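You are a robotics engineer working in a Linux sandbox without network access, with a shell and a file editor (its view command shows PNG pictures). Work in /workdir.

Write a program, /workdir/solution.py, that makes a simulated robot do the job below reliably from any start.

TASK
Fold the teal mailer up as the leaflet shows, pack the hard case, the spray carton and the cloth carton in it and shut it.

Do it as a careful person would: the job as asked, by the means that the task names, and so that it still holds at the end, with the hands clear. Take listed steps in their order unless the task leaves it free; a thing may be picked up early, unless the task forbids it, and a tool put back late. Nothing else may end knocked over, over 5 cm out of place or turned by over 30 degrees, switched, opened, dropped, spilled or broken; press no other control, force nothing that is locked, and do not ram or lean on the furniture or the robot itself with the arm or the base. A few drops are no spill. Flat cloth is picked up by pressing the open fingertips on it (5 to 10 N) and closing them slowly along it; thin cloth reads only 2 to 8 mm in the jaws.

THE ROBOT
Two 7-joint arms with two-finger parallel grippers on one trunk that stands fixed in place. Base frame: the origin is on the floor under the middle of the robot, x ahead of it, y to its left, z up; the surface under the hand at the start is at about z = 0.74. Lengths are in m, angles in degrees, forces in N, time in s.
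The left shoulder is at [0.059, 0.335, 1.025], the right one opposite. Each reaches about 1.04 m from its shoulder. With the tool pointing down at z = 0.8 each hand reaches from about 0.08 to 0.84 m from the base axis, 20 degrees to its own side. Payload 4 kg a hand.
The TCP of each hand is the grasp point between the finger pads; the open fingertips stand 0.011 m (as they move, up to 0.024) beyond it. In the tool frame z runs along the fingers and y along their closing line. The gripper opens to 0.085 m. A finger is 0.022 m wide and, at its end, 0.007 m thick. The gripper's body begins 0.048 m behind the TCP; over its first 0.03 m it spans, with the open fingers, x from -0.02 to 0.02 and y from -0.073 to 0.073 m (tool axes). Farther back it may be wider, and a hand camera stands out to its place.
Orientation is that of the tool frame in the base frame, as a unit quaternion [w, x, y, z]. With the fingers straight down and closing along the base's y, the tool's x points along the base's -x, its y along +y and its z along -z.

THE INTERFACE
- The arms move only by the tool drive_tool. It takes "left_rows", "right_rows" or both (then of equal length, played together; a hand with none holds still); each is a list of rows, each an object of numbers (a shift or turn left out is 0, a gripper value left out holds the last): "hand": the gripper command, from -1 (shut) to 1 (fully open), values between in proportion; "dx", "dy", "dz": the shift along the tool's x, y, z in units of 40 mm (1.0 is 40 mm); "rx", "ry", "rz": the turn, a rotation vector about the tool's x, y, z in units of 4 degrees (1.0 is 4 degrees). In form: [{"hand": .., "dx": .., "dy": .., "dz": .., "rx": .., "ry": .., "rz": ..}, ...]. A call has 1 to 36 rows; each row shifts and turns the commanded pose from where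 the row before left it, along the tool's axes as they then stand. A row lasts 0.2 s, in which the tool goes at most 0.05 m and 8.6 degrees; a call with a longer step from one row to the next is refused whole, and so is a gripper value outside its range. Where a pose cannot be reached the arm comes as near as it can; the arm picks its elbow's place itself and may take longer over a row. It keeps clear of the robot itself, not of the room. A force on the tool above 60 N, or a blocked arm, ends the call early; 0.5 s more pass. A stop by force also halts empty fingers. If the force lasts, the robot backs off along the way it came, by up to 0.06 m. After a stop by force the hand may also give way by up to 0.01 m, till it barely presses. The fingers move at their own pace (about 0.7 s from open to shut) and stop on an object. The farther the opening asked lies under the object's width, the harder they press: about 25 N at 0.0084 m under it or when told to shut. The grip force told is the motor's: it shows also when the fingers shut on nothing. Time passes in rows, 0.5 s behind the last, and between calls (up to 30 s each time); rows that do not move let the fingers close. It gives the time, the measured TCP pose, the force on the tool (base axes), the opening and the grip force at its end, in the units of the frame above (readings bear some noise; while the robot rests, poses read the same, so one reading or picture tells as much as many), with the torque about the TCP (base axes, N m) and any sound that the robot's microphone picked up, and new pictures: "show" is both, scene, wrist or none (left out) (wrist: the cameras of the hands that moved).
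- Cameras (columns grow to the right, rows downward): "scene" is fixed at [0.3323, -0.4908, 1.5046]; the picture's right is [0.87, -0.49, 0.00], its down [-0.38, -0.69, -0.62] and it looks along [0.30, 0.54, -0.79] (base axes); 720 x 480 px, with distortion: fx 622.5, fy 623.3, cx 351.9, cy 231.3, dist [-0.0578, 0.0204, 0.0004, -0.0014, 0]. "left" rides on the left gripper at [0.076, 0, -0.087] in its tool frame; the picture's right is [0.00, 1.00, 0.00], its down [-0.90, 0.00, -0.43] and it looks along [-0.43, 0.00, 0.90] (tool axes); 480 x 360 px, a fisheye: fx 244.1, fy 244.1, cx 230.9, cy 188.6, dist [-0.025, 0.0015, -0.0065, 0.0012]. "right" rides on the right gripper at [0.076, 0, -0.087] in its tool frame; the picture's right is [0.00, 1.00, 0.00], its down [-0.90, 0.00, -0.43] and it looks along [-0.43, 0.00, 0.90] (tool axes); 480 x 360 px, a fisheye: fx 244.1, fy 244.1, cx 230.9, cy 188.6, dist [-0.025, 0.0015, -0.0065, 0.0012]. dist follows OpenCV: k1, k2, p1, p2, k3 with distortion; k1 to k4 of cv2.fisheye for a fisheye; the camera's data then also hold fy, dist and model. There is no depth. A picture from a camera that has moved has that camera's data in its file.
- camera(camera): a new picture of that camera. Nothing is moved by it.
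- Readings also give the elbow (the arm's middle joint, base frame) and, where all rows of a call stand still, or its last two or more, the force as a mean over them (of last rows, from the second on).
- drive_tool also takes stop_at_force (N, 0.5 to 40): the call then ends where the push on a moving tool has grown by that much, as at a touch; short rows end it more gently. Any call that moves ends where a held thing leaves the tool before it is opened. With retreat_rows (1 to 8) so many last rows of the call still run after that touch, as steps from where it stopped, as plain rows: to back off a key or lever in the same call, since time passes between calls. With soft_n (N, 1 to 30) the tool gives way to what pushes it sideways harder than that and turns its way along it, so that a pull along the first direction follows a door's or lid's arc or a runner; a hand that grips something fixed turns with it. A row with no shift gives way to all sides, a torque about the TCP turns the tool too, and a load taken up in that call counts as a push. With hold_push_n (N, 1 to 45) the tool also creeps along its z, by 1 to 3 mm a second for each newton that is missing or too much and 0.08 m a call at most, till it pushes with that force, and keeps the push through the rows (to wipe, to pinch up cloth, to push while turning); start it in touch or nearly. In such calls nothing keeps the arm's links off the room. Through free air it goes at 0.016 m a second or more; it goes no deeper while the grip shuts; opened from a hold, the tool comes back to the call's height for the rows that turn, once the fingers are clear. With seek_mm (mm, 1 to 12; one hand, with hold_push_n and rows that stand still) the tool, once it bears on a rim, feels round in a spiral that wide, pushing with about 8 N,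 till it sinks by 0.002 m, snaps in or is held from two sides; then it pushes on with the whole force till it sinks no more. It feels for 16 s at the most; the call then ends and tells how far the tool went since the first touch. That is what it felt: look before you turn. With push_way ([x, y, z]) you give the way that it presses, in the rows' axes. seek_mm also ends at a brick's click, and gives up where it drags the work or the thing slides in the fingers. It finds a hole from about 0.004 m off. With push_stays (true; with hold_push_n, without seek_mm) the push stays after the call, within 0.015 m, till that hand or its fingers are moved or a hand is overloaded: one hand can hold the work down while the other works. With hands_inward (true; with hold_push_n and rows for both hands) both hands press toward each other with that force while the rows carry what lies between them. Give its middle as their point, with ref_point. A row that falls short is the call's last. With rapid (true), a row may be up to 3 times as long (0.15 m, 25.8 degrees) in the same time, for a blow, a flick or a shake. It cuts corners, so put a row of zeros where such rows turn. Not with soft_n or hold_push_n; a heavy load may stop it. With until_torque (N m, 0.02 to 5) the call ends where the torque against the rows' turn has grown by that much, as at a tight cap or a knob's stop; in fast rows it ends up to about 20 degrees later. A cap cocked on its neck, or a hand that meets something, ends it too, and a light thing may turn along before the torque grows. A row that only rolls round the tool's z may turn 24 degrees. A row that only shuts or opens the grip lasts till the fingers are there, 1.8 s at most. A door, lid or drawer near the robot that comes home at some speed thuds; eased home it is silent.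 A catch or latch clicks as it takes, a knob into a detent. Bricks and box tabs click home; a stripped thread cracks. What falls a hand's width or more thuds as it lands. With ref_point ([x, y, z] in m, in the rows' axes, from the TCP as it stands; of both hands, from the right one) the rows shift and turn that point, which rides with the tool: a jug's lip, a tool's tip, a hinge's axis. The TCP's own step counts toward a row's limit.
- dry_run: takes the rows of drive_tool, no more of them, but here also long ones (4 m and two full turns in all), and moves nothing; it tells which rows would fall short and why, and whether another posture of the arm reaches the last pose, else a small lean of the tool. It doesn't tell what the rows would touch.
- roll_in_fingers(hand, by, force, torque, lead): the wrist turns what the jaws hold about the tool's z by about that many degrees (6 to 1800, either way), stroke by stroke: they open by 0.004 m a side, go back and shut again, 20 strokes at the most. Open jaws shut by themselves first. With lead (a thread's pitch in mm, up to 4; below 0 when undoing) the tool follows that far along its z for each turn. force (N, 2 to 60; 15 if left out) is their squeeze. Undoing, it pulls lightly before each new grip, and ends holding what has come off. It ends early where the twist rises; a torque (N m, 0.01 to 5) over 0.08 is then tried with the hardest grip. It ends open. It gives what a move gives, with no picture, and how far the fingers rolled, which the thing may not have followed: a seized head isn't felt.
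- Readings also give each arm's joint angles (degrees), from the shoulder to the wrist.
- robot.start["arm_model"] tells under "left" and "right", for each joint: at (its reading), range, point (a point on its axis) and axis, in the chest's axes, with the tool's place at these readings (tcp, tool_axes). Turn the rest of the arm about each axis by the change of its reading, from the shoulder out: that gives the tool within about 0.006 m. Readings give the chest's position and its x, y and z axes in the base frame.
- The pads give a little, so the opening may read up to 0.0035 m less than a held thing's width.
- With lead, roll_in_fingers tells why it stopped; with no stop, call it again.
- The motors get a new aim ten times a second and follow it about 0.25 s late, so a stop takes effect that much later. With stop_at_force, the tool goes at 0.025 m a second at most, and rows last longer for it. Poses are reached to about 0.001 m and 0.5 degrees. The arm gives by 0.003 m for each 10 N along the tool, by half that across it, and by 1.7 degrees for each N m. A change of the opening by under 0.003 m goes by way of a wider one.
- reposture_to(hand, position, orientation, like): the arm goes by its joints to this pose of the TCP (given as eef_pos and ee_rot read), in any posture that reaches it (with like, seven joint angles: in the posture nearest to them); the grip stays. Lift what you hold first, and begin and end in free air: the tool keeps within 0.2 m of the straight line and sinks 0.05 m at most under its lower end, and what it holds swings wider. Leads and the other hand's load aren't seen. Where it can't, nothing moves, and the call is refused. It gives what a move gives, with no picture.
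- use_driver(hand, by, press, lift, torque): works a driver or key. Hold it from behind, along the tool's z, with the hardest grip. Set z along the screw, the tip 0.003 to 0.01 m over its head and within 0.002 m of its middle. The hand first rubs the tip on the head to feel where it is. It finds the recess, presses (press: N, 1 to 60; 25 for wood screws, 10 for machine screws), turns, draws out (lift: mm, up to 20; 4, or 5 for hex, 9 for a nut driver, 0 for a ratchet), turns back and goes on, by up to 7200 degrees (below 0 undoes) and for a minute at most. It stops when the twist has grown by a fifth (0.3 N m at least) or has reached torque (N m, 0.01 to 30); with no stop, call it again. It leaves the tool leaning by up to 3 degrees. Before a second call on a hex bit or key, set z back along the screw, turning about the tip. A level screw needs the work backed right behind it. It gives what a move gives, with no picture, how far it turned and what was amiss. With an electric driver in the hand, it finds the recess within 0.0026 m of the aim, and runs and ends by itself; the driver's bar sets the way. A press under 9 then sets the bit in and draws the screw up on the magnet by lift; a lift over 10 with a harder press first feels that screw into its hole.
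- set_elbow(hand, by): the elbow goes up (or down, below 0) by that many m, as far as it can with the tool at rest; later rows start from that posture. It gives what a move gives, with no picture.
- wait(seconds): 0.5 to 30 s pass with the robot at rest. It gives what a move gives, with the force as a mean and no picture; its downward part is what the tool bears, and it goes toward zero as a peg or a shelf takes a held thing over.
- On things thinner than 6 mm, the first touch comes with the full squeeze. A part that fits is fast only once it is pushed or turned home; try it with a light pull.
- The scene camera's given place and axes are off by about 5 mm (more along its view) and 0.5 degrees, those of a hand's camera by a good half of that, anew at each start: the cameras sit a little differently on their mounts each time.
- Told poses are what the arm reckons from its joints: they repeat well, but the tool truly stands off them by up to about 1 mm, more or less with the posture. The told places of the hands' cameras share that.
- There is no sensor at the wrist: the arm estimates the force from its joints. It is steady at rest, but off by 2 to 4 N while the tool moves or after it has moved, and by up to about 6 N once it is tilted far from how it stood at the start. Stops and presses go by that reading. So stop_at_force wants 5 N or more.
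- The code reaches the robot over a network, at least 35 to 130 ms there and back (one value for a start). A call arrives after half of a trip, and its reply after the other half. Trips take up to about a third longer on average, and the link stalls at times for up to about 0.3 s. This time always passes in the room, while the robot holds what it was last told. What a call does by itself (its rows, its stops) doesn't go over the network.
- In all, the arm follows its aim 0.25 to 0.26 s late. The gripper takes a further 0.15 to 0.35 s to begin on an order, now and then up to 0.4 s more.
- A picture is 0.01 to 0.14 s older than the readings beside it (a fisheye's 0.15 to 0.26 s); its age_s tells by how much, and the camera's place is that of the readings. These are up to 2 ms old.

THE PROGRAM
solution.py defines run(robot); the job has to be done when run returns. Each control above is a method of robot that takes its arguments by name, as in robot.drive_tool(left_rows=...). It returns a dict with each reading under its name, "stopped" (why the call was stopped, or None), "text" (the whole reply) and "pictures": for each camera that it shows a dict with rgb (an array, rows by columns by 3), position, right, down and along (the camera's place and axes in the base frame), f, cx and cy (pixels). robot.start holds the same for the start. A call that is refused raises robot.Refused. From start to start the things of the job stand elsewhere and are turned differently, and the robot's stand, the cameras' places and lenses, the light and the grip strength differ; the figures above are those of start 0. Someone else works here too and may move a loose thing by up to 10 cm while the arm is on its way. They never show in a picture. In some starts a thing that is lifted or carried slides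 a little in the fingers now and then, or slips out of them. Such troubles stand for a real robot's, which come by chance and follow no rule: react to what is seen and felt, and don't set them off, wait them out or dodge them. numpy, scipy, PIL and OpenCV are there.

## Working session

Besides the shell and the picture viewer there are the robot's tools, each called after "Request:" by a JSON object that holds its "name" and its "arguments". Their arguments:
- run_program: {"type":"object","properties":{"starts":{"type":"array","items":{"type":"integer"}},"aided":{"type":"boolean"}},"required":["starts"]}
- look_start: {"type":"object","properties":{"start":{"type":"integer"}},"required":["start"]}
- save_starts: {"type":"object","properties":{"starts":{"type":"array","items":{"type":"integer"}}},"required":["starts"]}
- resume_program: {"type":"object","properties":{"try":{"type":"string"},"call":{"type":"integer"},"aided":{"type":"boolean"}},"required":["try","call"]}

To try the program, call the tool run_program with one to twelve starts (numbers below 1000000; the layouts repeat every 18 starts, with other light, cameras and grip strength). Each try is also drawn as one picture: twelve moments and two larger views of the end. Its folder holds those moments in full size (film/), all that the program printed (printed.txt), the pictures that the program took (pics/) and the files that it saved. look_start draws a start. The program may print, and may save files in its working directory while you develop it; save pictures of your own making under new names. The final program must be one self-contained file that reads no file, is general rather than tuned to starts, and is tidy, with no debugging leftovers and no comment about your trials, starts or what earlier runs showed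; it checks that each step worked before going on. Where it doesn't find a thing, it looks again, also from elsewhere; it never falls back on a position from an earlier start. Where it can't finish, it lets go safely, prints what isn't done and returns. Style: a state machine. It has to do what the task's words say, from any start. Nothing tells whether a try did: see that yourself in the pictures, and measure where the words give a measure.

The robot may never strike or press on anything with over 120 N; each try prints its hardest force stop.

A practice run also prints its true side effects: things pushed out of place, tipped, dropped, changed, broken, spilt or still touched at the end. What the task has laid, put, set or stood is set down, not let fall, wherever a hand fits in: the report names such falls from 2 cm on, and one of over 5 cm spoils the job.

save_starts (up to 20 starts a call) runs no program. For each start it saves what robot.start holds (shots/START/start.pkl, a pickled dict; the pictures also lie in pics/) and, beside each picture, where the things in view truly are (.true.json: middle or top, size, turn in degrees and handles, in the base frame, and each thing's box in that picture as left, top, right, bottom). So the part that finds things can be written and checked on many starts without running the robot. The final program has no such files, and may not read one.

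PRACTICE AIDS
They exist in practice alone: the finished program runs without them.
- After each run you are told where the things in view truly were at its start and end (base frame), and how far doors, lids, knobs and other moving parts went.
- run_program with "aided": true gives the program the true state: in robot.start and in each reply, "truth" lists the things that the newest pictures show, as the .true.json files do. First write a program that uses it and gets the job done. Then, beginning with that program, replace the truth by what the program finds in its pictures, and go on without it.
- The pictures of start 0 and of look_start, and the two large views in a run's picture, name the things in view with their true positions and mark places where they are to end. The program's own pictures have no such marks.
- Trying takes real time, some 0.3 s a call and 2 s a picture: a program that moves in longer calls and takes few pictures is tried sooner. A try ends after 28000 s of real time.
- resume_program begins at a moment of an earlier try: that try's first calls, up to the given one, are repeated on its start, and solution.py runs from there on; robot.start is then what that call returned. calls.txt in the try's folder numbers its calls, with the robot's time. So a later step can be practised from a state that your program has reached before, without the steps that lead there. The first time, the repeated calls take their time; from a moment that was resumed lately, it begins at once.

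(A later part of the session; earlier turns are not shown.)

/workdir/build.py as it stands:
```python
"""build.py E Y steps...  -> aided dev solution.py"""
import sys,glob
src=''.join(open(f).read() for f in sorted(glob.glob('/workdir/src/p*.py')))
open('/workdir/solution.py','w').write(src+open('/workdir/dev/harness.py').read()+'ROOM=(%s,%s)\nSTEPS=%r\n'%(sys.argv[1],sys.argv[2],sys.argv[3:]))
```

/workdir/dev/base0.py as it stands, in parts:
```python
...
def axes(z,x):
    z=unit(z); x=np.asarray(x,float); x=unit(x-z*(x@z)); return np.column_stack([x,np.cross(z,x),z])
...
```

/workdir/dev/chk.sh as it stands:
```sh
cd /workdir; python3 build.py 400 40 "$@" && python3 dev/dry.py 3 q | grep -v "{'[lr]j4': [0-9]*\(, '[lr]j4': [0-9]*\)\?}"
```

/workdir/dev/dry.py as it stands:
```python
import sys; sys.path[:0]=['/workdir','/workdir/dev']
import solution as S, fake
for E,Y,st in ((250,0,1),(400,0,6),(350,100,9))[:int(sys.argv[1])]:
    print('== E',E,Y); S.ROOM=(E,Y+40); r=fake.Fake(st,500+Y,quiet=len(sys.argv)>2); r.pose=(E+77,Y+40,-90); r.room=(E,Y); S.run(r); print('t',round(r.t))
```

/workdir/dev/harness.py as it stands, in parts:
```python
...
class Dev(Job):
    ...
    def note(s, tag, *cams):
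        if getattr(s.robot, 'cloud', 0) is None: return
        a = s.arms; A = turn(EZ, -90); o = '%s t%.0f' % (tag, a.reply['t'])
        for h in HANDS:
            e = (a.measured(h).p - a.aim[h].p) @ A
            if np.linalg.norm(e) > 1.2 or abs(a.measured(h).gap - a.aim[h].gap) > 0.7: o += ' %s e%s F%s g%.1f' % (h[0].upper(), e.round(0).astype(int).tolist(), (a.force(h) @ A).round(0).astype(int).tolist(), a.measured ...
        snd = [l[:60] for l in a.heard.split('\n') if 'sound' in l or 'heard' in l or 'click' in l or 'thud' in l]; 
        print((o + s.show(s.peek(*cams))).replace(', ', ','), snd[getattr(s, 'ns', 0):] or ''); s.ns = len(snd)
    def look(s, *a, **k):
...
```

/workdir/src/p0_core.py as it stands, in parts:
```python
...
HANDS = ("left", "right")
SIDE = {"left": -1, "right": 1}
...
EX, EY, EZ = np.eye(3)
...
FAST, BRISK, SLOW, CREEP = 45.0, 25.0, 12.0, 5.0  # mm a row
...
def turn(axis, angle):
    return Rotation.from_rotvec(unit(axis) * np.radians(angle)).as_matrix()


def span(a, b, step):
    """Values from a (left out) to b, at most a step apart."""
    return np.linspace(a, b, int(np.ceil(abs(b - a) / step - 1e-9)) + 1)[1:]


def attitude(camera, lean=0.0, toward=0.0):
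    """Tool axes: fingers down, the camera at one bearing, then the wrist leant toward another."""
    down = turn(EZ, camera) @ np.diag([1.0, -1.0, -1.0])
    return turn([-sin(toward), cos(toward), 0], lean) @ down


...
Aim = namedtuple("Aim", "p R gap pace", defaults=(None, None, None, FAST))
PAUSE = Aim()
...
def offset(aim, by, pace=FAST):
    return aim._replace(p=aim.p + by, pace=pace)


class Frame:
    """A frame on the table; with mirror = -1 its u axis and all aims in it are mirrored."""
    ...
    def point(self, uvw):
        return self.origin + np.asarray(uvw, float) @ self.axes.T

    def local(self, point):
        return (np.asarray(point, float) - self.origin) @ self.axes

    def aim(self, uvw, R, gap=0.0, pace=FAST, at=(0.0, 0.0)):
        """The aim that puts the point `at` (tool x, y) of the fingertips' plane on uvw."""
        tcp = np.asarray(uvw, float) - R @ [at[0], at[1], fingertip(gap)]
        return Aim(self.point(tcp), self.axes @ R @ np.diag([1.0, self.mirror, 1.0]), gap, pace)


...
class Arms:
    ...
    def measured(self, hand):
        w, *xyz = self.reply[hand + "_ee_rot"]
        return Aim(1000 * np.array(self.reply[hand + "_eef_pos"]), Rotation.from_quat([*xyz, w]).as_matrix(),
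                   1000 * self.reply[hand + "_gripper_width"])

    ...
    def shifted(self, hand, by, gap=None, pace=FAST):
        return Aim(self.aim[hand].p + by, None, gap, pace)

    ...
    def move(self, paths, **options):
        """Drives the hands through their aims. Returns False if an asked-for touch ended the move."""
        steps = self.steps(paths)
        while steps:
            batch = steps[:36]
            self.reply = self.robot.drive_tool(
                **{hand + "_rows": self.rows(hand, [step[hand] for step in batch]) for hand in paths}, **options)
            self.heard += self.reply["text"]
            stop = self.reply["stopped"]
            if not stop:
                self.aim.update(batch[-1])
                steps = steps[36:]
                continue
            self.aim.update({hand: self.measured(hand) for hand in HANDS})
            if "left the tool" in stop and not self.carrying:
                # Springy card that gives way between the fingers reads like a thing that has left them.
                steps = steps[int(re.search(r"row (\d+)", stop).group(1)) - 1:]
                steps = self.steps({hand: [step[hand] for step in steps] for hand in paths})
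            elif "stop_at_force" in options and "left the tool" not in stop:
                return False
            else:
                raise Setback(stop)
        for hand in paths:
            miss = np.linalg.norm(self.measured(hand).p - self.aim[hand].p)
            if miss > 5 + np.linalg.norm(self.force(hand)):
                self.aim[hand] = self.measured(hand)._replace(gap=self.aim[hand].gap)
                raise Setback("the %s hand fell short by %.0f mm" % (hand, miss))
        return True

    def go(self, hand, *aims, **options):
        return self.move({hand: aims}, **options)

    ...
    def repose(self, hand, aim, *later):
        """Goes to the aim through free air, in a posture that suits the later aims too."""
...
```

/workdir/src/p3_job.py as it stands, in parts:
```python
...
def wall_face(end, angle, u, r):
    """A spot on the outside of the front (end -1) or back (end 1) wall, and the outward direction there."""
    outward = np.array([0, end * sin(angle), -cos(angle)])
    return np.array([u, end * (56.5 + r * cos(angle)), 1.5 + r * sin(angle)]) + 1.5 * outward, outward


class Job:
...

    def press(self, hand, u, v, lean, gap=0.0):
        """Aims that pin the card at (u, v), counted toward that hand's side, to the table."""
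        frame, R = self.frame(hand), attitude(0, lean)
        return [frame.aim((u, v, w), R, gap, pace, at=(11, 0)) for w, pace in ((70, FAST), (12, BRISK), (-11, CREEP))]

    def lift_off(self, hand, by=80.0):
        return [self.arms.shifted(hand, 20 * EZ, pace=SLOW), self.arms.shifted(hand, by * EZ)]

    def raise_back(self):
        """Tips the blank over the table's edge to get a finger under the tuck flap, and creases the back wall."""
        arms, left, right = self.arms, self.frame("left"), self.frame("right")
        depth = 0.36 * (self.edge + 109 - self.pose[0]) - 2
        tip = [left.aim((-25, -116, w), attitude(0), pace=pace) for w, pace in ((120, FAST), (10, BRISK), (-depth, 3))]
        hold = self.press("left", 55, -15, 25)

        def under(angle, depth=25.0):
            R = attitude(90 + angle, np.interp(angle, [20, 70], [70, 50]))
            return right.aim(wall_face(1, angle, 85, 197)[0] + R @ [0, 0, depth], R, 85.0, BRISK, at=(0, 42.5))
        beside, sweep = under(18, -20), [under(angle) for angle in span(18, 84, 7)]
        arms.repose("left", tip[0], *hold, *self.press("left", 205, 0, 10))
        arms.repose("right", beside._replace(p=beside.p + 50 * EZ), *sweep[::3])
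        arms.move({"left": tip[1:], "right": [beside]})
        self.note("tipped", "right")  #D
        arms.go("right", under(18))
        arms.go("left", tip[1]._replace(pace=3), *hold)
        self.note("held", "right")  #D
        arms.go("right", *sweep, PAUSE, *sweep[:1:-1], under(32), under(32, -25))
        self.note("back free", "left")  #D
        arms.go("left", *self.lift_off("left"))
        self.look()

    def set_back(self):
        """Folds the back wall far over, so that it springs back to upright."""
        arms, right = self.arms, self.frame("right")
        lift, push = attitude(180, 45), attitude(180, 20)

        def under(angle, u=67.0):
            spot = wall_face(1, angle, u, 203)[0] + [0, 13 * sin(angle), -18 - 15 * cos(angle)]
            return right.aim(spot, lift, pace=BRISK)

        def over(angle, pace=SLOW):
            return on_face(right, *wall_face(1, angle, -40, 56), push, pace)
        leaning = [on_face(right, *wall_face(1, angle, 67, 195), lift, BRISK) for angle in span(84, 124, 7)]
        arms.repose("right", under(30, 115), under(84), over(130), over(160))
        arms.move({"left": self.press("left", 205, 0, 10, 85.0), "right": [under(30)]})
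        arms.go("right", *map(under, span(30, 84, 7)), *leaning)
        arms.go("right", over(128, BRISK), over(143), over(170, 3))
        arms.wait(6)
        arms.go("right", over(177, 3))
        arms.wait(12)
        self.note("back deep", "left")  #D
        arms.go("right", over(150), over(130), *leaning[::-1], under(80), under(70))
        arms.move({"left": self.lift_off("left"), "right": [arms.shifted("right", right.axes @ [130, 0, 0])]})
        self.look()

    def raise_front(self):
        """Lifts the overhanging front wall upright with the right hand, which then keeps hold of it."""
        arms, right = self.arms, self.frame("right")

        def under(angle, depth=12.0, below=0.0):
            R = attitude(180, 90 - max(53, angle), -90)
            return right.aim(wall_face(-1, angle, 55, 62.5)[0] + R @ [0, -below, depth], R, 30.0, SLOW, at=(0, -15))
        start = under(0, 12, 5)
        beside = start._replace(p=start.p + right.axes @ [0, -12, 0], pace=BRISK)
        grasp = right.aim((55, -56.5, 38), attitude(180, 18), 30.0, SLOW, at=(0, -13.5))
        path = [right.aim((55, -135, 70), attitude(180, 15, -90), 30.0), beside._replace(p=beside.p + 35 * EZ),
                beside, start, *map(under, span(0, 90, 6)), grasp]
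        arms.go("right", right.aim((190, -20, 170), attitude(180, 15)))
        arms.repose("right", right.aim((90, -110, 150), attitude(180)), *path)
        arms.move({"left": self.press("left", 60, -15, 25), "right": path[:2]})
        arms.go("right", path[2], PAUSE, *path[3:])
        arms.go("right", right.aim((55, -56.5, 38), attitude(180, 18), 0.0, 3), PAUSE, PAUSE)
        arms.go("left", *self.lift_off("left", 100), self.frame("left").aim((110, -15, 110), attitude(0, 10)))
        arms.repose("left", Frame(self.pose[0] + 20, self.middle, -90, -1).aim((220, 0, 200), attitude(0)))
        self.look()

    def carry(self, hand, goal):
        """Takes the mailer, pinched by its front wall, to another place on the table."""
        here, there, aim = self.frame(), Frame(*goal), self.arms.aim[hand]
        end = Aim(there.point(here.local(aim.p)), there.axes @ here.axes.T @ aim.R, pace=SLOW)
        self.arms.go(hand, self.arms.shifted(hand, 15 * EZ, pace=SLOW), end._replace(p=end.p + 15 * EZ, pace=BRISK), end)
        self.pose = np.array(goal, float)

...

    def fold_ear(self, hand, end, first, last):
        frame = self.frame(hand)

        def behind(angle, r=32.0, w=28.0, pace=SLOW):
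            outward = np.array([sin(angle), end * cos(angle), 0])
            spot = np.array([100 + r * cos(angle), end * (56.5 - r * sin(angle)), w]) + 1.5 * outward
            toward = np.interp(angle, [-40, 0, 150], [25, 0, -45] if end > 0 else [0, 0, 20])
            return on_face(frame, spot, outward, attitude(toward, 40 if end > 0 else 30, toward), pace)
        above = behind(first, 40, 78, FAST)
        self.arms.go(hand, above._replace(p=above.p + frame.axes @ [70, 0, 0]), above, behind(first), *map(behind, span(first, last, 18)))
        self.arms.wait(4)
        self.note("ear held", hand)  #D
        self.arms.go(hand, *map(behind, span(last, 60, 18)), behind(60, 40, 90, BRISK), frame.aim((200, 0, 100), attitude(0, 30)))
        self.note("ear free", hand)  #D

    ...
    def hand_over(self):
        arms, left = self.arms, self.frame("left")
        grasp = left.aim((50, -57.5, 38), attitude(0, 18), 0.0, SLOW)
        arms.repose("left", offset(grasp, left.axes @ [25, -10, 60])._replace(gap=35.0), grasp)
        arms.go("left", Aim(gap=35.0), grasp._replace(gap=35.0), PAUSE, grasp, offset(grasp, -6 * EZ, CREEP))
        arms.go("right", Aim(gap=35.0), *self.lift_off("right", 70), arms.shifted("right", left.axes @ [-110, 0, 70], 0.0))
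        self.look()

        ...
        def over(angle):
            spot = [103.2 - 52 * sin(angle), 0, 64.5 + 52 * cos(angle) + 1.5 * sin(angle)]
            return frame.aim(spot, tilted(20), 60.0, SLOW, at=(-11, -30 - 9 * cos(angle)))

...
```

```bash
cd /workdir && ls runs/028_start6 runs/028_start6/film runs/028_start6/pics && cat runs/028_start6/calls.txt | cut -c1-160 && cat runs/028_start6/printed.txt; cat dev/vis.py dev/mont.py tr.py
```

```text
runs/028_start6:
calls.txt
film
film.png
pics
printed.txt
solution.py

runs/028_start6/film:
00_53s.png
01_68s.png
02_74s.png
03_93s.png
04_110s.png
05_118s.png
06_138s.png
07_149s.png
08_172s.png
09_182s.png
10_192s.png
11_195s.png

runs/028_start6/pics:
035_right.json
035_right.png
036_left.json
036_left.png
037_right.json
037_right.png
049_left.json
049_left.png
053_left.json
053_left.png
054_right.json
054_right.png
064_left.json
064_left.png
065_right.json
065_right.png
069_left.json
069_left.png
070_right.json
070_right.png
075_left.json
075_left.png
078_left.json
078_left.png
082_left.json
082_left.png
084_left.json
084_left.png
095_left.json
095_left.png
098_left.json
098_left.png
099_scene.json
099_scene.png
101_left.json
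101_left.png
103_left.json
103_left.png
105_left.json
105_left.png
107_left.json
107_left.png
109_left.json
109_left.png
111_left.json
111_left.png
114_left.json
114_left.png
116_left.json
116_left.png
117_scene.json
117_scene.png
1 1.6 s drive_tool
2 8.9 s reposture_to
3 13.1 s drive_tool
4 13.2 s camera
5 13.3 s camera
6 17.2 s drive_tool
7 22.2 s drive_tool
8 22.3 s camera
9 22.4 s camera
10 33.2 s reposture_to
11 33.3 s camera
12 33.4 s camera
13 34.5 s drive_tool
14 37.7 s drive_tool
15 40.7 s drive_tool
16 40.8 s camera
17 41.9 s drive_tool
18 46.3 s drive_tool
19 46.4 s camera
20 51.6 s drive_tool
21 51.7 s camera
22 53.1 s drive_tool
23 53.3 s camera
24 53.4 s camera
25 53.5 s camera
26 53.6 s camera
27 55.9 s drive_tool
28 58.9 s drive_tool
29 63.3 s drive_tool
30 67.7 s drive_tool
31 74.3 s wait
32 75.6 s drive_tool
33 88.2 s wait
34 88.3 s camera
35 93.3 s drive_tool
36 95.7 s drive_tool
37 95.8 s camera
38 95.9 s camera
39 97.5 s drive_tool
40 101.8 s reposture_to
41 105.0 s drive_tool
42 110.3 s drive_tool
43 112.3 s drive_tool
44 114.2 s drive_tool
45 115.7 s drive_tool
46 115.8 s camera
47 116.0 s camera
48 118.0 s drive_tool
49 119.0 s drive_tool
50 119.1 s camera
51 119.3 s camera
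52 122.6 s reposture_to
53 129.1 s drive_tool
54 133.7 s wait
55 133.8 s camera
56 138.1 s drive_tool
57 138.2 s camera
58 144.4 s drive_tool
59 149.0 s wait
60 149.2 s camera
61 153.3 s drive_tool
62 153.4 s camera
63 160.3 s reposture_to
64 162.1 s drive_tool
65 164.1 s drive_tool
66 165.1 s drive_tool
67 167.1 s drive_tool
68 171.9 s drive_tool
69 174.6 s drive_tool
70 178.9 s drive_tool
71 179.1 s camera
72 181.3 s drive_tool
73 181.4 s camera
74 181.5 s camera
75 183.0 s drive_tool
76 183.1 s camera
77 185.1 s drive_tool
78 185.2 s camera
79 186.4 s drive_tool
80 186.5 s camera
81 187.8 s drive_tool
82 187.9 s camera
83 189.3 s drive_tool
84 189.4 s camera
85 190.7 s drive_tool
86 190.8 s camera
87 192.0 s drive_tool
88 192.1 s camera
89 194.9 s drive_tool
90 195.1 s camera
91 195.2 s camera
look t53 M [478,41,741] -90 0 BW31 FW1 TF1
back deep t88 L e[0,1,13] F[-2,-5,27] g86.1 R e[-2,5,11] F[1,2,17] g0.0 M [477,41,741] -89 0 BW162 FW1 LBE-76 LFE1 L2 RBE-76 
look t96 M [477,41,741] -89 0 BW100 LBE-43 LFE1 L2 RBE-43
look t116 M [449,-48,742] -83 0 BW88 FW-9 LBE-43 LFE1
look t119 M [471,-35,743] -88 1 BW81 FW-9 LBE-36 LFE1 RBE-38
ear held t134 L e[-2,0,1] F[-5,-1,5] g0.0 M [535,-96,744] -43 3 BW82 FW-8 LBE7 LFE1 LLW1 RBE-34 
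ear free t138 M [538,-93,744] -41 3 BW82 FW-8 LBE-5 LFE1 LLW1 RBE-34 
ear held t149 M [538,-93,744] -41 3 BW82 FW-8 LBE-5 LFE1 LLW1 RBE-34 
ear free t153 M [538,-93,744] -41 3 BW82 FW-8 LBE-5 LFE1 LLW1 RBE-34 
side 90 t179 M [538,-94,744] -41 3 BW82 FW-8 LBE-5 LFE1 LLW1 RBE-35 
over t181 L e[-2,0,1] F[-3,-1,2] g60.5 R e[2,1,-2] F[2,2,-2] g0.0 M [557,-106,744] -39 3 BW84 FW-8 LBE-9 LFE1 RBE-36 
astride 52 t183 L e[-2,1,4] F[-6,1,6] g52.5 R e[4,-1,-5] F[4,0,-6] g0.0 M [557,-106,744] -39 3 BW84 FW-8 LBE-9 LFE1 RBE-36 
astride 46 t185 L e[-3,4,6] F[-8,3,14] g46.0 R e[6,-3,-9] F[7,-2,-13] g0.0 M [557,-106,744] -39 3 BW84 FW-8 LBE-9 LFE1 RBE-36 
astride 38 t186 L e[-4,3,5] F[-8,3,12] g38.0 R e[5,-3,-7] F[8,-4,-11] g0.0 M [557,-106,744] -39 3 BW84 FW-8 LBE-9 LFE1 RBE-36 
astride 30 t188 L e[-3,3,8] F[-8,1,15] g30.0 R e[6,-3,-8] F[9,-2,-14] g0.0 M [557,-106,744] -39 3 BW84 FW-8 LBE-9 LFE1 RBE-36 
astride 22 t189 L e[-1,4,9] F[-8,1,18] g22.1 R e[6,-3,-10] F[7,-2,-17] g0.0 M [557,-106,744] -39 3 BW84 FW-8 LBE-11 LFE1 RBE-36 
astride 15 t191 L e[0,3,10] F[-7,0,19] g14.7 R e[5,-3,-11] F[6,-2,-19] g0.0 M [557,-106,744] -39 3 BW84 FW-8 LBE-11 LFE1 RBE-36 
astride 8 t192 L e[1,3,10] F[-6,1,19] g8.0 R e[4,-3,-11] F[4,-3,-19] g0.0 M [557,-106,744] -39 3 BW84 FW-8 LBE-11 LFE1 RBE-36 
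side done t195 M [558,-109,744] -39 3 BW83 FW-8 LBE-11 LFE1 RBE-36 
import numpy as np, cv2, json
from PIL import Image
def load(f):
    c=json.load(open(f.replace('.png','.json')))
    for k in ('position','right','down','along','dist'): c[k]=np.array(c[k],float)
    c['rgb']=np.array(Image.open(f).convert('RGB')); return c
def project(c,P):
    d=np.asarray(P)-c['position']; x,y,z=d@c['right'],d@c['down'],d@c['along']; k=c['dist']
    if c['model']=='fisheye':
        r=np.hypot(x,y)+1e-12; t=np.arctan2(r,z); td=t*(1+k[0]*t**2+k[1]*t**4+k[2]*t**6+k[3]*t**8); a,b=x/r*td,y/r*td
    else:
        x,y=x/z,y/z; r2=x*x+y*y; s=1+k[0]*r2+k[1]*r2**2+k[4]*r2**3
        a=x*s+2*k[2]*x*y+k[3]*(r2+2*x*x); b=y*s+k[2]*(r2+2*y*y)+2*k[3]*x*y
    return np.stack([c['f']*a+c['cx'],c['fy']*b+c['cy']],-1)
def rectify(c,o,U,V,ur,vr,res=0.0005,grid=0.02):
    u=np.arange(ur[0],ur[1],res); v=np.arange(vr[1],vr[0],-res)
    P=np.asarray(o)+u[None,:,None]*np.asarray(U)+v[:,None,None]*np.asarray(V)
    px=project(c,P).astype(np.float32); im=cv2.remap(c['rgb'],px[...,0],px[...,1],cv2.INTER_CUBIC)
    if grid:
        ov=im.copy()
        for a in np.arange(np.ceil(ur[0]/grid),ur[1]/grid):
            x=int(round((a*grid-ur[0])/res)); cv2.line(ov,(x,0),(x,len(v)),(255,0,0),1); cv2.putText(im,'%d'%round(a*grid*1000),(x-10,10),0,0.35,(255,255,0));cv2.putText(ov,'%d'%round(a*grid*1000),(x-10,10),0,0.35,(255,255,0))
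        for a in np.arange(np.ceil(vr[0]/grid),vr[1]/grid):
            y=int(round((vr[1]-a*grid)/res)); cv2.line(ov,(0,y),(len(u),y),(255,0,0),1); cv2.putText(im,'%d'%round(a*grid*1000),(0,y),0,0.35,(255,255,0));cv2.putText(ov,'%d'%round(a*grid*1000),(0,y),0,0.35,(255,255,0))
        im=cv2.addWeighted(im,0.7,ov,0.3,0)
    return im
import sys
from PIL import Image, ImageDraw
out,cols,scale=sys.argv[1],int(sys.argv[2]),float(sys.argv[3]); fs=sys.argv[4:]
ims=[Image.open(f).convert('RGB') for f in fs]
w,h=int(ims[0].width*scale),int(ims[0].height*scale)
W=Image.new('RGB',(w*cols,h*((len(ims)+cols-1)//cols)))
for i,(im,f) in enumerate(zip(ims,fs)):
    im=im.resize((w,h),Image.LANCZOS); ImageDraw.Draw(im).text((3,3),f.split('/')[-1],fill=(255,255,0)); W.paste(im,(w*(i%cols),h*(i//cols)))
W.save(out)
import json,glob,numpy as np
def truth(s):
    T={}
    for c in ['scene','left','right']:
        for t in json.load(open(f'shots/{s}/pics/000_{c}.true.json'))['things']:
            T[t['name']]=t
    return T
if __name__=='__main__':
  import pickle
  for s in range(18):
    T=truth(s)
    d=pickle.load(open(f'shots/{s}/start.pkl','rb'))
    print('==',s,d['left_eef_pos'],d['right_eef_pos'],d['chest position'],d['pictures']['scene']['position'])
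    for n,t in T.items():
        if 'moves' not in t: print('  ',n,t.get('centre',t.get('top')),t['size'],t['yaw'],t.get('foot_top_z'))
def mframe(T):
    m=T['teal mailer']; c=np.array(m['centre']); a=np.radians(m['yaw'])
    u=np.array([np.cos(a),np.sin(a),0]); v=np.array([-u[1],u[0],0])
    sc=0
    for n,t in T.items():
        if 'moves' in t:
            d=np.array(t['pivot'])-c
            if 'right' in n: sc+=d@u
            if 'left' in n: sc-=d@u
    if sc<0: u,v=-u,-v
    return c,np.array([u,v,[0,0,1]])
```

View /workdir/runs/028_start6/film.png

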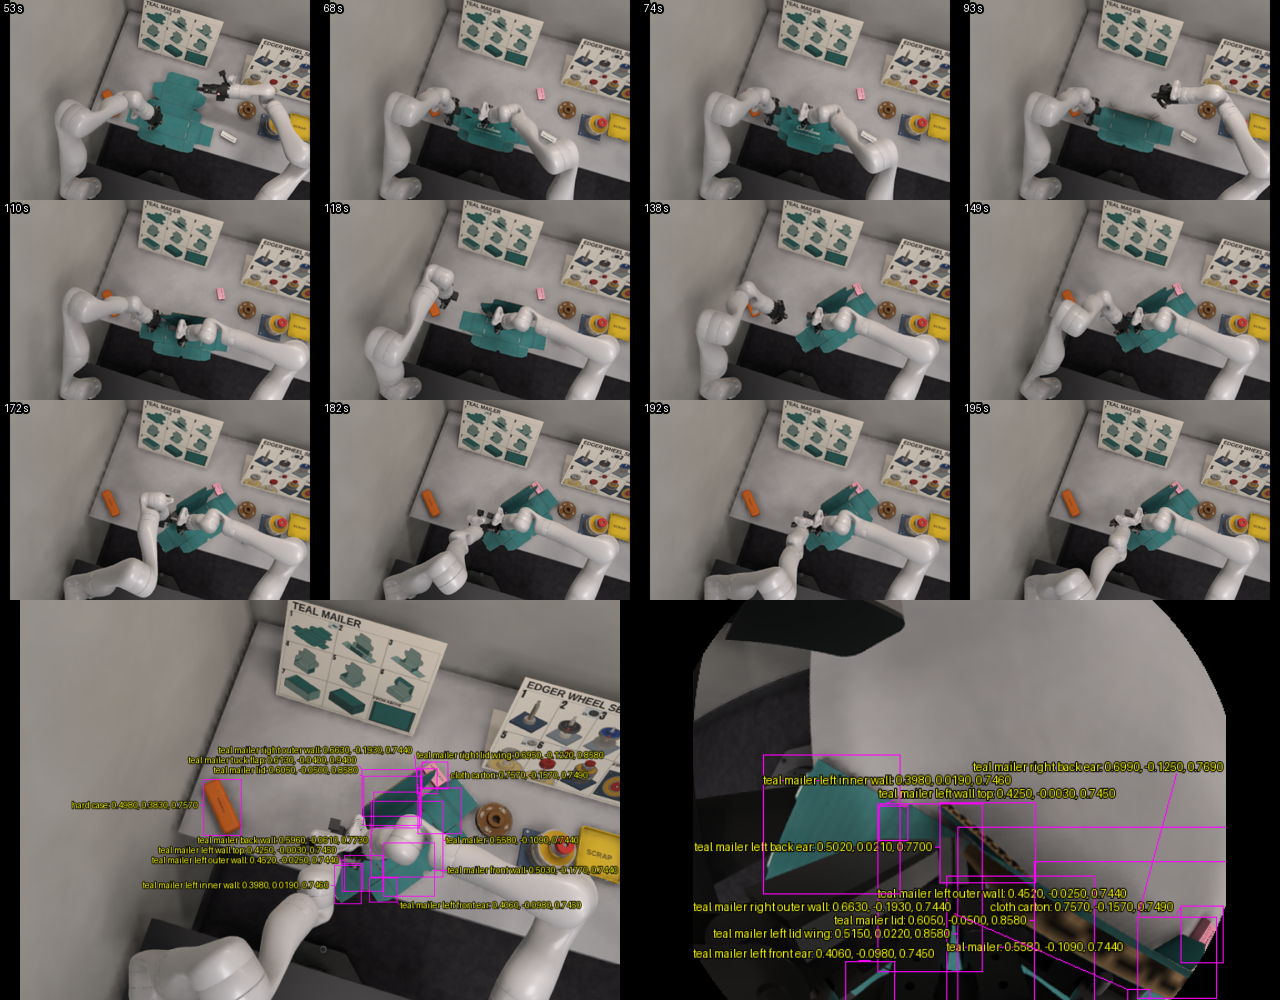

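View /workdir/start0/pics/000_scene.png

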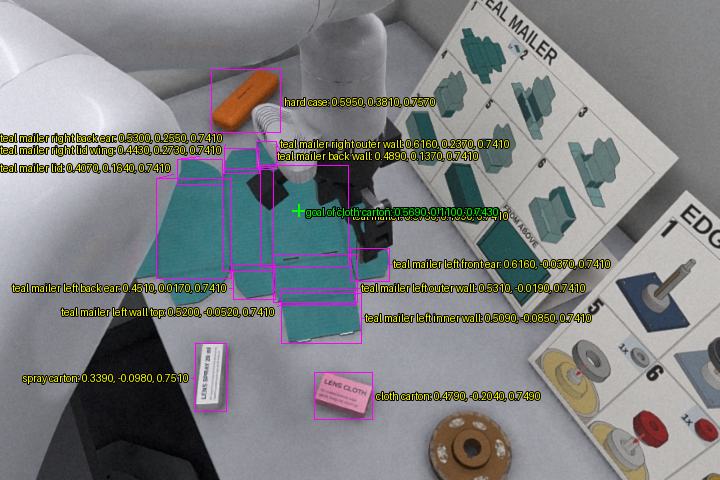

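```bash
cd /workdir && python3 dev/mont.py /tmp/m.png 2 1.0 runs/028_start6/film/03_93s.png runs/028_start6/film/04_110s.png runs/028_start6/pics/036_left.png runs/028_start6/pics/053_left.png
```

```text
(no output)
```

View /tmp/m.png

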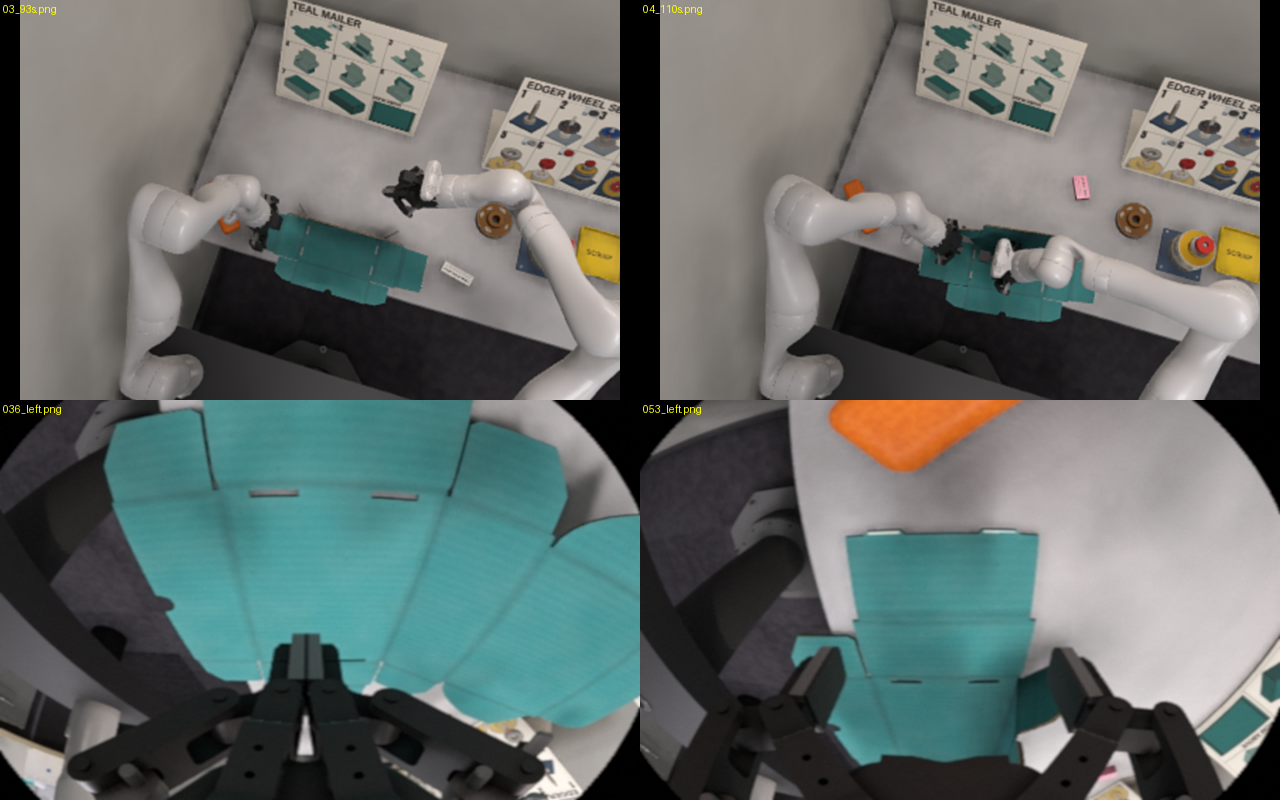

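```bash
cd /workdir && python3 - <<'E'
import re
s=open('src/p3_job.py').read()
a=s.index('    def press(self'); b=s.index('    def lift_off')
s=s[:a]+'''    def press(self, hand, u, v, lean, gap=0.0, toward=0.0):
        """Aims that pin the card at (u, v), counted toward that hand's side, to the table."""
        frame, R = self.frame(hand), attitude(0, lean, toward)
        return [frame.aim((u, v, w), R, gap, pace, at=(11, 0)) for w, pace in ((70, FAST), (12, BRISK), (-11, CREEP))]

'''+s[b:]
a=s.index('    def raise_front'); b=s.index('    def carry')
s=s[:a]+'''    def front_grip(self, hand, angle, gap, pace=SLOW):
        """The aim at which that hand has the front wall, standing at this angle, between its pads."""
        R = turn(EX, 90 - angle) @ attitude(90 + 90 * SIDE[hand], np.interp(angle, [55, 90], [0, 18]))
        spot, outward = wall_face(-1, angle, 52, 37)
        return self.frame(hand).aim(spot - 1.5 * outward, R, gap, pace)

    def raise_front(self):
        """Lifts the overhanging front wall with the right hand, which then keeps hold of it."""
        arms, left, right = self.arms, self.frame("left"), self.frame("right")
        R = attitude(180, 37, -90)

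        def under(angle, depth=12.0, below=0.0):
            return right.aim(wall_face(-1, angle, 52, 62.5)[0] + R @ [0, -below, depth], R, 30.0, SLOW, at=(0, -15))
        start = under(0, 12, 5)
        beside = offset(start, right.axes @ [0, -12, 0], BRISK)
        path = [right.aim((52, -135, 70), attitude(180, 15, -90), 30.0), offset(beside, 35 * EZ, BRISK),
                beside, start, *map(under, span(0, 53, 6)), under(53, 25.5)]
        upright = [self.front_grip("right", angle, 0.0) for angle in span(53, 90, 8)]
        hold = self.press("left", 60, -25, 27, toward=-22)
        arms.move({"left": [left.aim((205, -50, 70), attitude(0, 27, -22))],
                   "right": [right.aim((200, -60, 170), attitude(180, 15))]})
        arms.repose("right", right.aim((90, -125, 150), attitude(180)), *path, *upright)
        arms.move({"left": [offset(hold[0], left.axes @ [0, -20, -20]), *hold[1:]], "right": path[:2]})
        arms.go("right", path[2], PAUSE, *path[3:])
        arms.go("right", self.front_grip("right", 53, 0.0, 3), PAUSE, PAUSE)
        self.note("pinched", "right")  #D
        arms.go("left", hold[1]._replace(pace=SLOW), offset(hold[0], left.axes @ [0, -15, 0]),
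                left.aim((210, -40, 90), attitude(0, 27)))
        arms.go("right", *upright)
        self.look()

'''+s[b:]
s=s.replace('''        grasp = left.aim((50, -57.5, 38), attitude(0, 18), 0.0, SLOW)
''','''        grasp = self.front_grip("left", 90, 0.0)
''')
open('src/p3_job.py','w').write(s)
s=open('src/p0_core.py').read()
s=s.replace("self.aim.update({hand: self.measured(hand) for hand in HANDS})\n","self.aim.update({hand: self.measured(hand) for hand in paths})\n")
open('src/p0_core.py','w').write(s)
E
sh dev/chk.sh unfurl raise_back set_back raise_front to_work 'fold_ears("left")' 'roll_side("left")'; python3 build.py 400 40 look raise_front to_work 'fold_ears("left")' 'roll_side("left")'
```

```text
== E 250 0
 18 t 75.4 raise_front      L431  lr   l sw 30 j7 -55 r sw  0 j7  82 {'lj4': -9, 'wall': -88}
 19 t 80.4 raise_front      L433  rpr  l sw 30 j7 -55 r sw  8 j7  16 {'lj4': -9, 'wall': -88}
 20 t 83.4 raise_front      L434  lr   l sw 45 j7 -76 r sw  0 j7 -74 {'lj4': -11, 'rmast': 12, 'wall': -72}
 21 t 87.0 raise_front      L435  r    l sw 45 j7 -76 r sw -2 j7 -71 {'lj4': -5, 'rmast': 11}
 22 t 89.0 raise_front      L436  r    l sw 45 j7 -76 r sw -2 j7 -74 {'lj4': -5}
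 23 t 91.2 raise_front      L438  l    l sw 16 j7 -54 r sw -2 j7 -74 {'lj4': -5, 'wall': -22}
 24 t 92.8 raise_front      L440  r    l sw 16 j7 -54 r sw 25 j7 -23 {'lj4': 4, 'rj4': 9, 'wall': -22}
 25 t 95.8 carry            L447  r    l sw 16 j7 -54 r sw 48 j7  19 {'lj4': 4, 'wall': -22}
 26 t 96.8 to_work          L452  r    l sw 16 j7 -54 r sw 48 j7  18 {'lj4': 4, 'wall': -22}
 27 t101.8 fold_ears        L472  rpl  l sw -7 j7 -52 r sw 48 j7  18 {'lj4': 4, 'wall': -22}
t 164
== E 400 0
 18 t 73.0 raise_front      L431  lr   l sw 12 j7 -39 r sw 12 j7  75 {'wall': 5}
 19 t 78.0 raise_front      L433  rpr  l sw 12 j7 -39 r sw 48 j7   0 {'wall': 5}
 20 t 81.0 raise_front      L434  lr   l sw 28 j7 -48 r sw 32 j7 -68 {'wall': 19}
t 161
== E 350 100
t 160
```

Request:
{"name": "resume_program", "arguments": {"try": "028_start6", "call": 38, "aided": true}}

```text
start 6: the program ran to its end; ended at 99 s after 4 calls; force stops 0; side effects: none; picture: runs/029_start6/film.png
truly, at the start (base frame, m): teal mailer middle [0.55, -0.012, 0.741], turned -74.0 degrees; hard case middle [0.498, 0.383, 0.757], turned 43.0 degrees; teal mailer inside top [0.554, -0.01, 0.743], turned -74.0 degrees; spray carton middle [0.504, -0.275, 0.751], turned 76.0 degrees; cloth carton middle [0.727, -0.183, 0.749], turned -158.0 degrees; teal mailer left inner wall middle [0.492, 0.184, 0.741], turned to 0.0 degrees (shut 90.0, open 0.0); teal mailer left wall top middle [0.502, 0.151, 0.741], turned to 0.0 degrees (shut 90.0, open 0.0); teal mailer left back ear middle [0.598, 0.133, 0.741], turned to 0.0 degrees (shut 90.0, open 0.0); teal mailer left outer wall middle [0.512, 0.118, 0.741], turned to -0.0 degrees (shut 90.0, open 0.0); teal mailer left lid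 wing middle [0.685, 0.148, 0.741], turned to 0.0 degrees (shut 90.0, open 0.0); teal mailer right front ear middle [0.502, -0.156, 0.741], turned to -0.0 degrees (shut 90.0, open 0.0); teal mailer right wall top middle [0.598, -0.175, 0.741], turned to 0.0 degrees (shut 90.0, open 0.0); teal mailer right outer wall middle [0.588, -0.141, 0.741], turned to -0.0 degrees (shut 90.0, open 0.0); teal mailer right inner wall middle [0.608, -0.207, 0.741], turned to 0.0 degrees (shut 90.0, open 0.0); teal mailer front wall middle [0.466, -0.036, 0.741], turned to 0.0 degrees (shut 90.0, open 0.0); teal mailer left front ear middle [0.431, 0.084, 0.741], turned to -0.0 degrees (shut 90.0, open 0.0)
truly, at the end (base frame, m): teal mailer middle [0.477, 0.041, 0.741], turned -89.0 degrees; hard case middle [0.498, 0.383, 0.757], turned 43.0 degrees; teal mailer inside top [0.481, 0.041, 0.743], turned -89.0 degrees; spray carton middle [0.504, -0.275, 0.751], turned 76.0 degrees; cloth carton middle [0.727, -0.183, 0.749], turned -158.0 degrees; teal mailer left inner wall middle [0.475, 0.246, 0.742], turned to 0.5 degrees (shut 90.0, open 0.0); teal mailer left wall top middle [0.475, 0.211, 0.742], turned to -0.6 degrees (shut 90.0, open 0.0); teal mailer left front ear middle [0.389, 0.165, 0.743], turned to 1.2 degrees (shut 90.0, open 0.0); teal mailer left outer wall middle [0.476, 0.176, 0.742], turned to 0.1 degrees (shut 90.0, open 0.0); teal mailer left lid wing middle [0.511, 0.157, 0.858], turned to 0.0 degrees (shut 90.0, open 0.0); teal mailer right lid wing middle [0.514, -0.073, 0.858], turned to 0.0 degrees (shut 90.0, open 0.0); teal mailer left back ear middle [0.544, 0.16, 0.774], turned to -43.2 degrees (shut 90.0, open 0.0); teal mailer right inner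 wall middle [0.48, -0.163, 0.742], turned to -0.0 degrees (shut 90.0, open 0.0); teal mailer right wall top middle [0.48, -0.128, 0.742], turned to -0.0 degrees (shut 90.0, open 0.0); teal mailer right front ear middle [0.392, -0.085, 0.742], turned to 0.2 degrees (shut 90.0, open 0.0); teal mailer right outer wall middle [0.479, -0.094, 0.742], turned to 0.0 degrees (shut 90.0, open 0.0)
truly, parts that move: teal mailer left inner wall turns from 90 (shut) to 0 (open) degrees: 0 at the start, 0 to 0.7 on the way, 0.5 at the end; teal mailer left wall top turns from 90 (shut) to 0 (open) degrees: 0 at the start, -0.6 to 0 on the way, -0.6 at the end; teal mailer left back ear turns from 90 (shut) to 0 (open) degrees: 0 at the start, -76 to 0.2 on the way, -43.2 at the end; teal mailer left outer wall turns from 90 (shut) to 0 (open) degrees: -0 at the start, -0 to 0.2 on the way, 0.1 at the end; teal mailer left lid wing turns from 90 (shut) to 0 (open) degrees: 0 at the start, 0 to 0 on the way, 0 at the end; teal mailer right front ear turns from 90 (shut) to 0 (open) degrees: -0 at the start, -0 to 0.2 on the way, 0.2 at the end; teal mailer right wall top turns from 90 (shut) to 0 (open) degrees: 0 at the start, 0 to 0 on the way, -0 at the end; teal mailer right outer wall turns from 90 (shut) to 0 (open) degrees: -0 at the start, -0 to -0 on the way, 0 at the end
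look t96 M [477,41,741] -89 0 BW100 LBE-43 LFE1 L2 RBE-43
SETBACK raise_front stopped in row 5 (left hand): the arm was blocked (upper arm on something outside); the commanded pose is now the measured one
setback t99 M [477,41,741] -89 0 LBE-43 LFE1
```

```bash
cd /workdir && python3 - <<'E'
s=open('src/p3_job.py').read()
a=s.index('    def raise_front'); b=s.index('    def fold_ear(')
s=s[:a]+'''    def raise_front(self):
        """Lifts the overhanging front wall and takes the mailer by it to the work place."""
        arms, left, right = self.arms, self.frame("left"), self.frame("right")
        R = attitude(180, 37, -90)

        def under(angle, depth=12.0, below=0.0):
            return right.aim(wall_face(-1, angle, 52, 62.5)[0] + R @ [0, -below, depth], R, 30.0, SLOW, at=(0, -15))
        start = under(0, 12, 5)
        beside = offset(start, right.axes @ [0, -12, 0], BRISK)
        path = [right.aim((52, -135, 70), attitude(180, 15, -90), 30.0), offset(beside, 35 * EZ, BRISK),
                beside, start, *map(under, span(0, 53, 6)), under(53, 25.5)]
        upright = [self.front_grip("right", angle, 0.0) for angle in span(53, 90, 8)]
        hold = self.press("left", 55, 0, 25, toward=40)
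        arms.move({"left": hold, "right": [right.aim((200, 0, 170), attitude(180, 15))]})
        arms.repose("right", right.aim((90, -125, 150), attitude(180)), *path, *upright)
        arms.go("right", *path[:3], PAUSE, *path[3:])
        arms.go("right", self.front_grip("right", 53, 0.0, 3), PAUSE, PAUSE)
        self.note("pinched", "right")  #D
        arms.go("left", hold[1]._replace(pace=SLOW), hold[0], left.aim((150, 60, 190), attitude(0)))
        arms.go("right", *upright)
        self.look()

    def carry(self, hand, goal):
        """Takes the mailer, pinched by its front wall, to another place on the table."""
        here, there, aim = self.frame(), Frame(*goal), self.arms.aim[hand]
        end = Aim(there.point(here.local(aim.p)), there.axes @ here.axes.T @ aim.R, pace=SLOW)
        self.arms.go(hand, self.arms.shifted(hand, 15 * EZ, pace=SLOW), offset(end, 15 * EZ, BRISK), end)
        self.pose = np.array(goal, float)

    def to_work(self):
        self.carry("right", (min(510, self.edge + 185), self.middle - 60, -90))
        loose = self.front_grip("right", 53, 50.0)
        self.arms.go("right", *[self.front_grip("right", angle, 0.0) for angle in span(90, 53, 8)], loose, PAUSE,
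                     offset(loose, -50 * loose.R[:, 2], BRISK), self.frame().aim((200, -60, 170), attitude(180, 15)))
        self.look()

    def regrip_front(self):
        arms = self.arms
        loose = self.front_grip("right", 50, 55.0)
        before = offset(loose, -50 * loose.R[:, 2])
        upright = [self.front_grip("right", angle, 0.0) for angle in span(50, 90, 8)]
        arms.go("right", self.frame().aim((200, -60, 170), attitude(180, 15)))
        arms.repose("right", self.frame().aim((90, -125, 150), attitude(180)), before, loose, *upright)
        arms.go("right", before, loose, PAUSE, self.front_grip("right", 50, 0.0, 3), PAUSE, PAUSE)
        self.note("pinched", "right")  #D
        arms.go("right", *upright, offset(upright[-1], -6 * EZ, CREEP))
        arms.go("left", *self.lift_off("left"))
        self.look()

'''+s[b:]
s=s.replace('''        arms.move({"left": self.lift_off("left"), "right": [arms.shifted("right", right.axes @ [130, 0, 0])]})
        self.look()
''','''        arms.go("right", arms.shifted("right", right.axes @ [130, 0, 0]))
        self.look()
''')
s=s.replace('''hold = self.press("left", 55, -15, 25)''','''hold = self.press("left", 40, -20, 10)''')
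s=s.replace('''arms.repose("left", tip[0], *hold, *self.press("left", 205, 0, 10))''','''arms.repose("left", tip[0], *hold)''')
s=s.replace('''        arms.repose("right", under(30, 115), under(84), over(130), over(160))
        arms.move({"left": self.press("left", 205, 0, 10, 85.0), "right": [under(30)]})
''','''        hold = self.press("left", 205, 0, 10, 85.0)
        arms.repose("left", offset(hold[0], 60 * EZ), *hold)
        arms.repose("right", offset(under(30, 170), 70 * EZ), under(30, 115), under(84), over(130), over(160))
        arms.move({"left": hold, "right": [under(30, 115), under(30)]})
''')
open('src/p3_job.py','w').write(s)
E
sh dev/chk.sh unfurl raise_back raise_front to_work set_back regrip_front 'fold_ears("left")' 'roll_side("left")' hand_over 'fold_ears("right")' 'roll_side("right")'
```

```text
== E 250 0
 13 t 47.6 raise_front      L435  r    l sw 14 j7 -91 r sw -2 j7 -71 {'rmast': 11}
 21 t 68.2 set_back         L403  lr   l sw  7 j7 -96 r sw  2 j7 117 {'leaf': 18}
 44 t170.2 roll_side        L533  l    l sw -9 j7 112 r sw 45 j7   1 {'lj4': -5}
 49 t177.6 roll_side        L538  l    l sw-22 j7 114 r sw 45 j7   1 {'lj5': 10}
 50 t179.0 roll_side        L538  l    l sw-22 j7 114 r sw 45 j7   1 {'lj5': 10}
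 51 t180.2 roll_side        L538  l    l sw-23 j7 114 r sw 45 j7   1 {'lj5': 10}
 54 t188.4 hand_over        L494  rpl  l sw  0 j7 -91 r sw 45 j7   1 {'hh': 11}
 55 t191.2 hand_over        L495  l    l sw  4 j7 -86 r sw 45 j7   1 {'hh': 24}
 69 t247.6 roll_side        L533  r    l sw  4 j7 -86 r sw -2 j7 126 {'rj4': -4}
 71 t251.2 roll_side        L538  r    l sw  4 j7 -86 r sw -8 j7 133 {'rj4': 4, 'rj5': 2}
 72 t252.6 roll_side        L538  r    l sw  4 j7 -86 r sw-13 j7 136 {'rj5': -5}
 73 t253.8 roll_side        L538  r    l sw  4 j7 -86 r sw-16 j7 138 {'rj5': -8}
 74 t255.0 roll_side        L538  r    l sw  4 j7 -86 r sw-19 j7 139 {'rj5': -10}
 75 t256.4 roll_side        L538  r    l sw  4 j7 -86 r sw-19 j7 139 {'rj5': -10}
 76 t257.6 roll_side        L538  r    l sw  4 j7 -86 r sw-19 j7 139 {'rj5': -10}
 77 t258.8 roll_side        L538  r    l sw  4 j7 -86 r sw-19 j7 139 {'rj5': -9}
 78 t260.8 roll_side        L540  r    l sw  4 j7 -86 r sw-19 j7 142 {'rj5': -9}
t 261
== E 400 0
 54 t186.4 hand_over        L494  rpl  l sw  0 j7 -92 r sw 46 j7  20 {'hh': 5}
 55 t189.2 hand_over        L495  l    l sw  2 j7 -89 r sw 46 j7  20 {'hh': 24}
t 259
== E 350 100
 54 t186.8 hand_over        L494  rpl  l sw  0 j7 -77 r sw 53 j7   7 {'hh': 13}
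 55 t189.6 hand_over        L495  l    l sw  2 j7 -74 r sw 53 j7   7 {'hh': 24}
t 259
```

```bash
cd /workdir && python3 build.py 400 40 look raise_front to_work set_back regrip_front 'fold_ears("left")' 'roll_side("left")'
```

```text
(no output)
```

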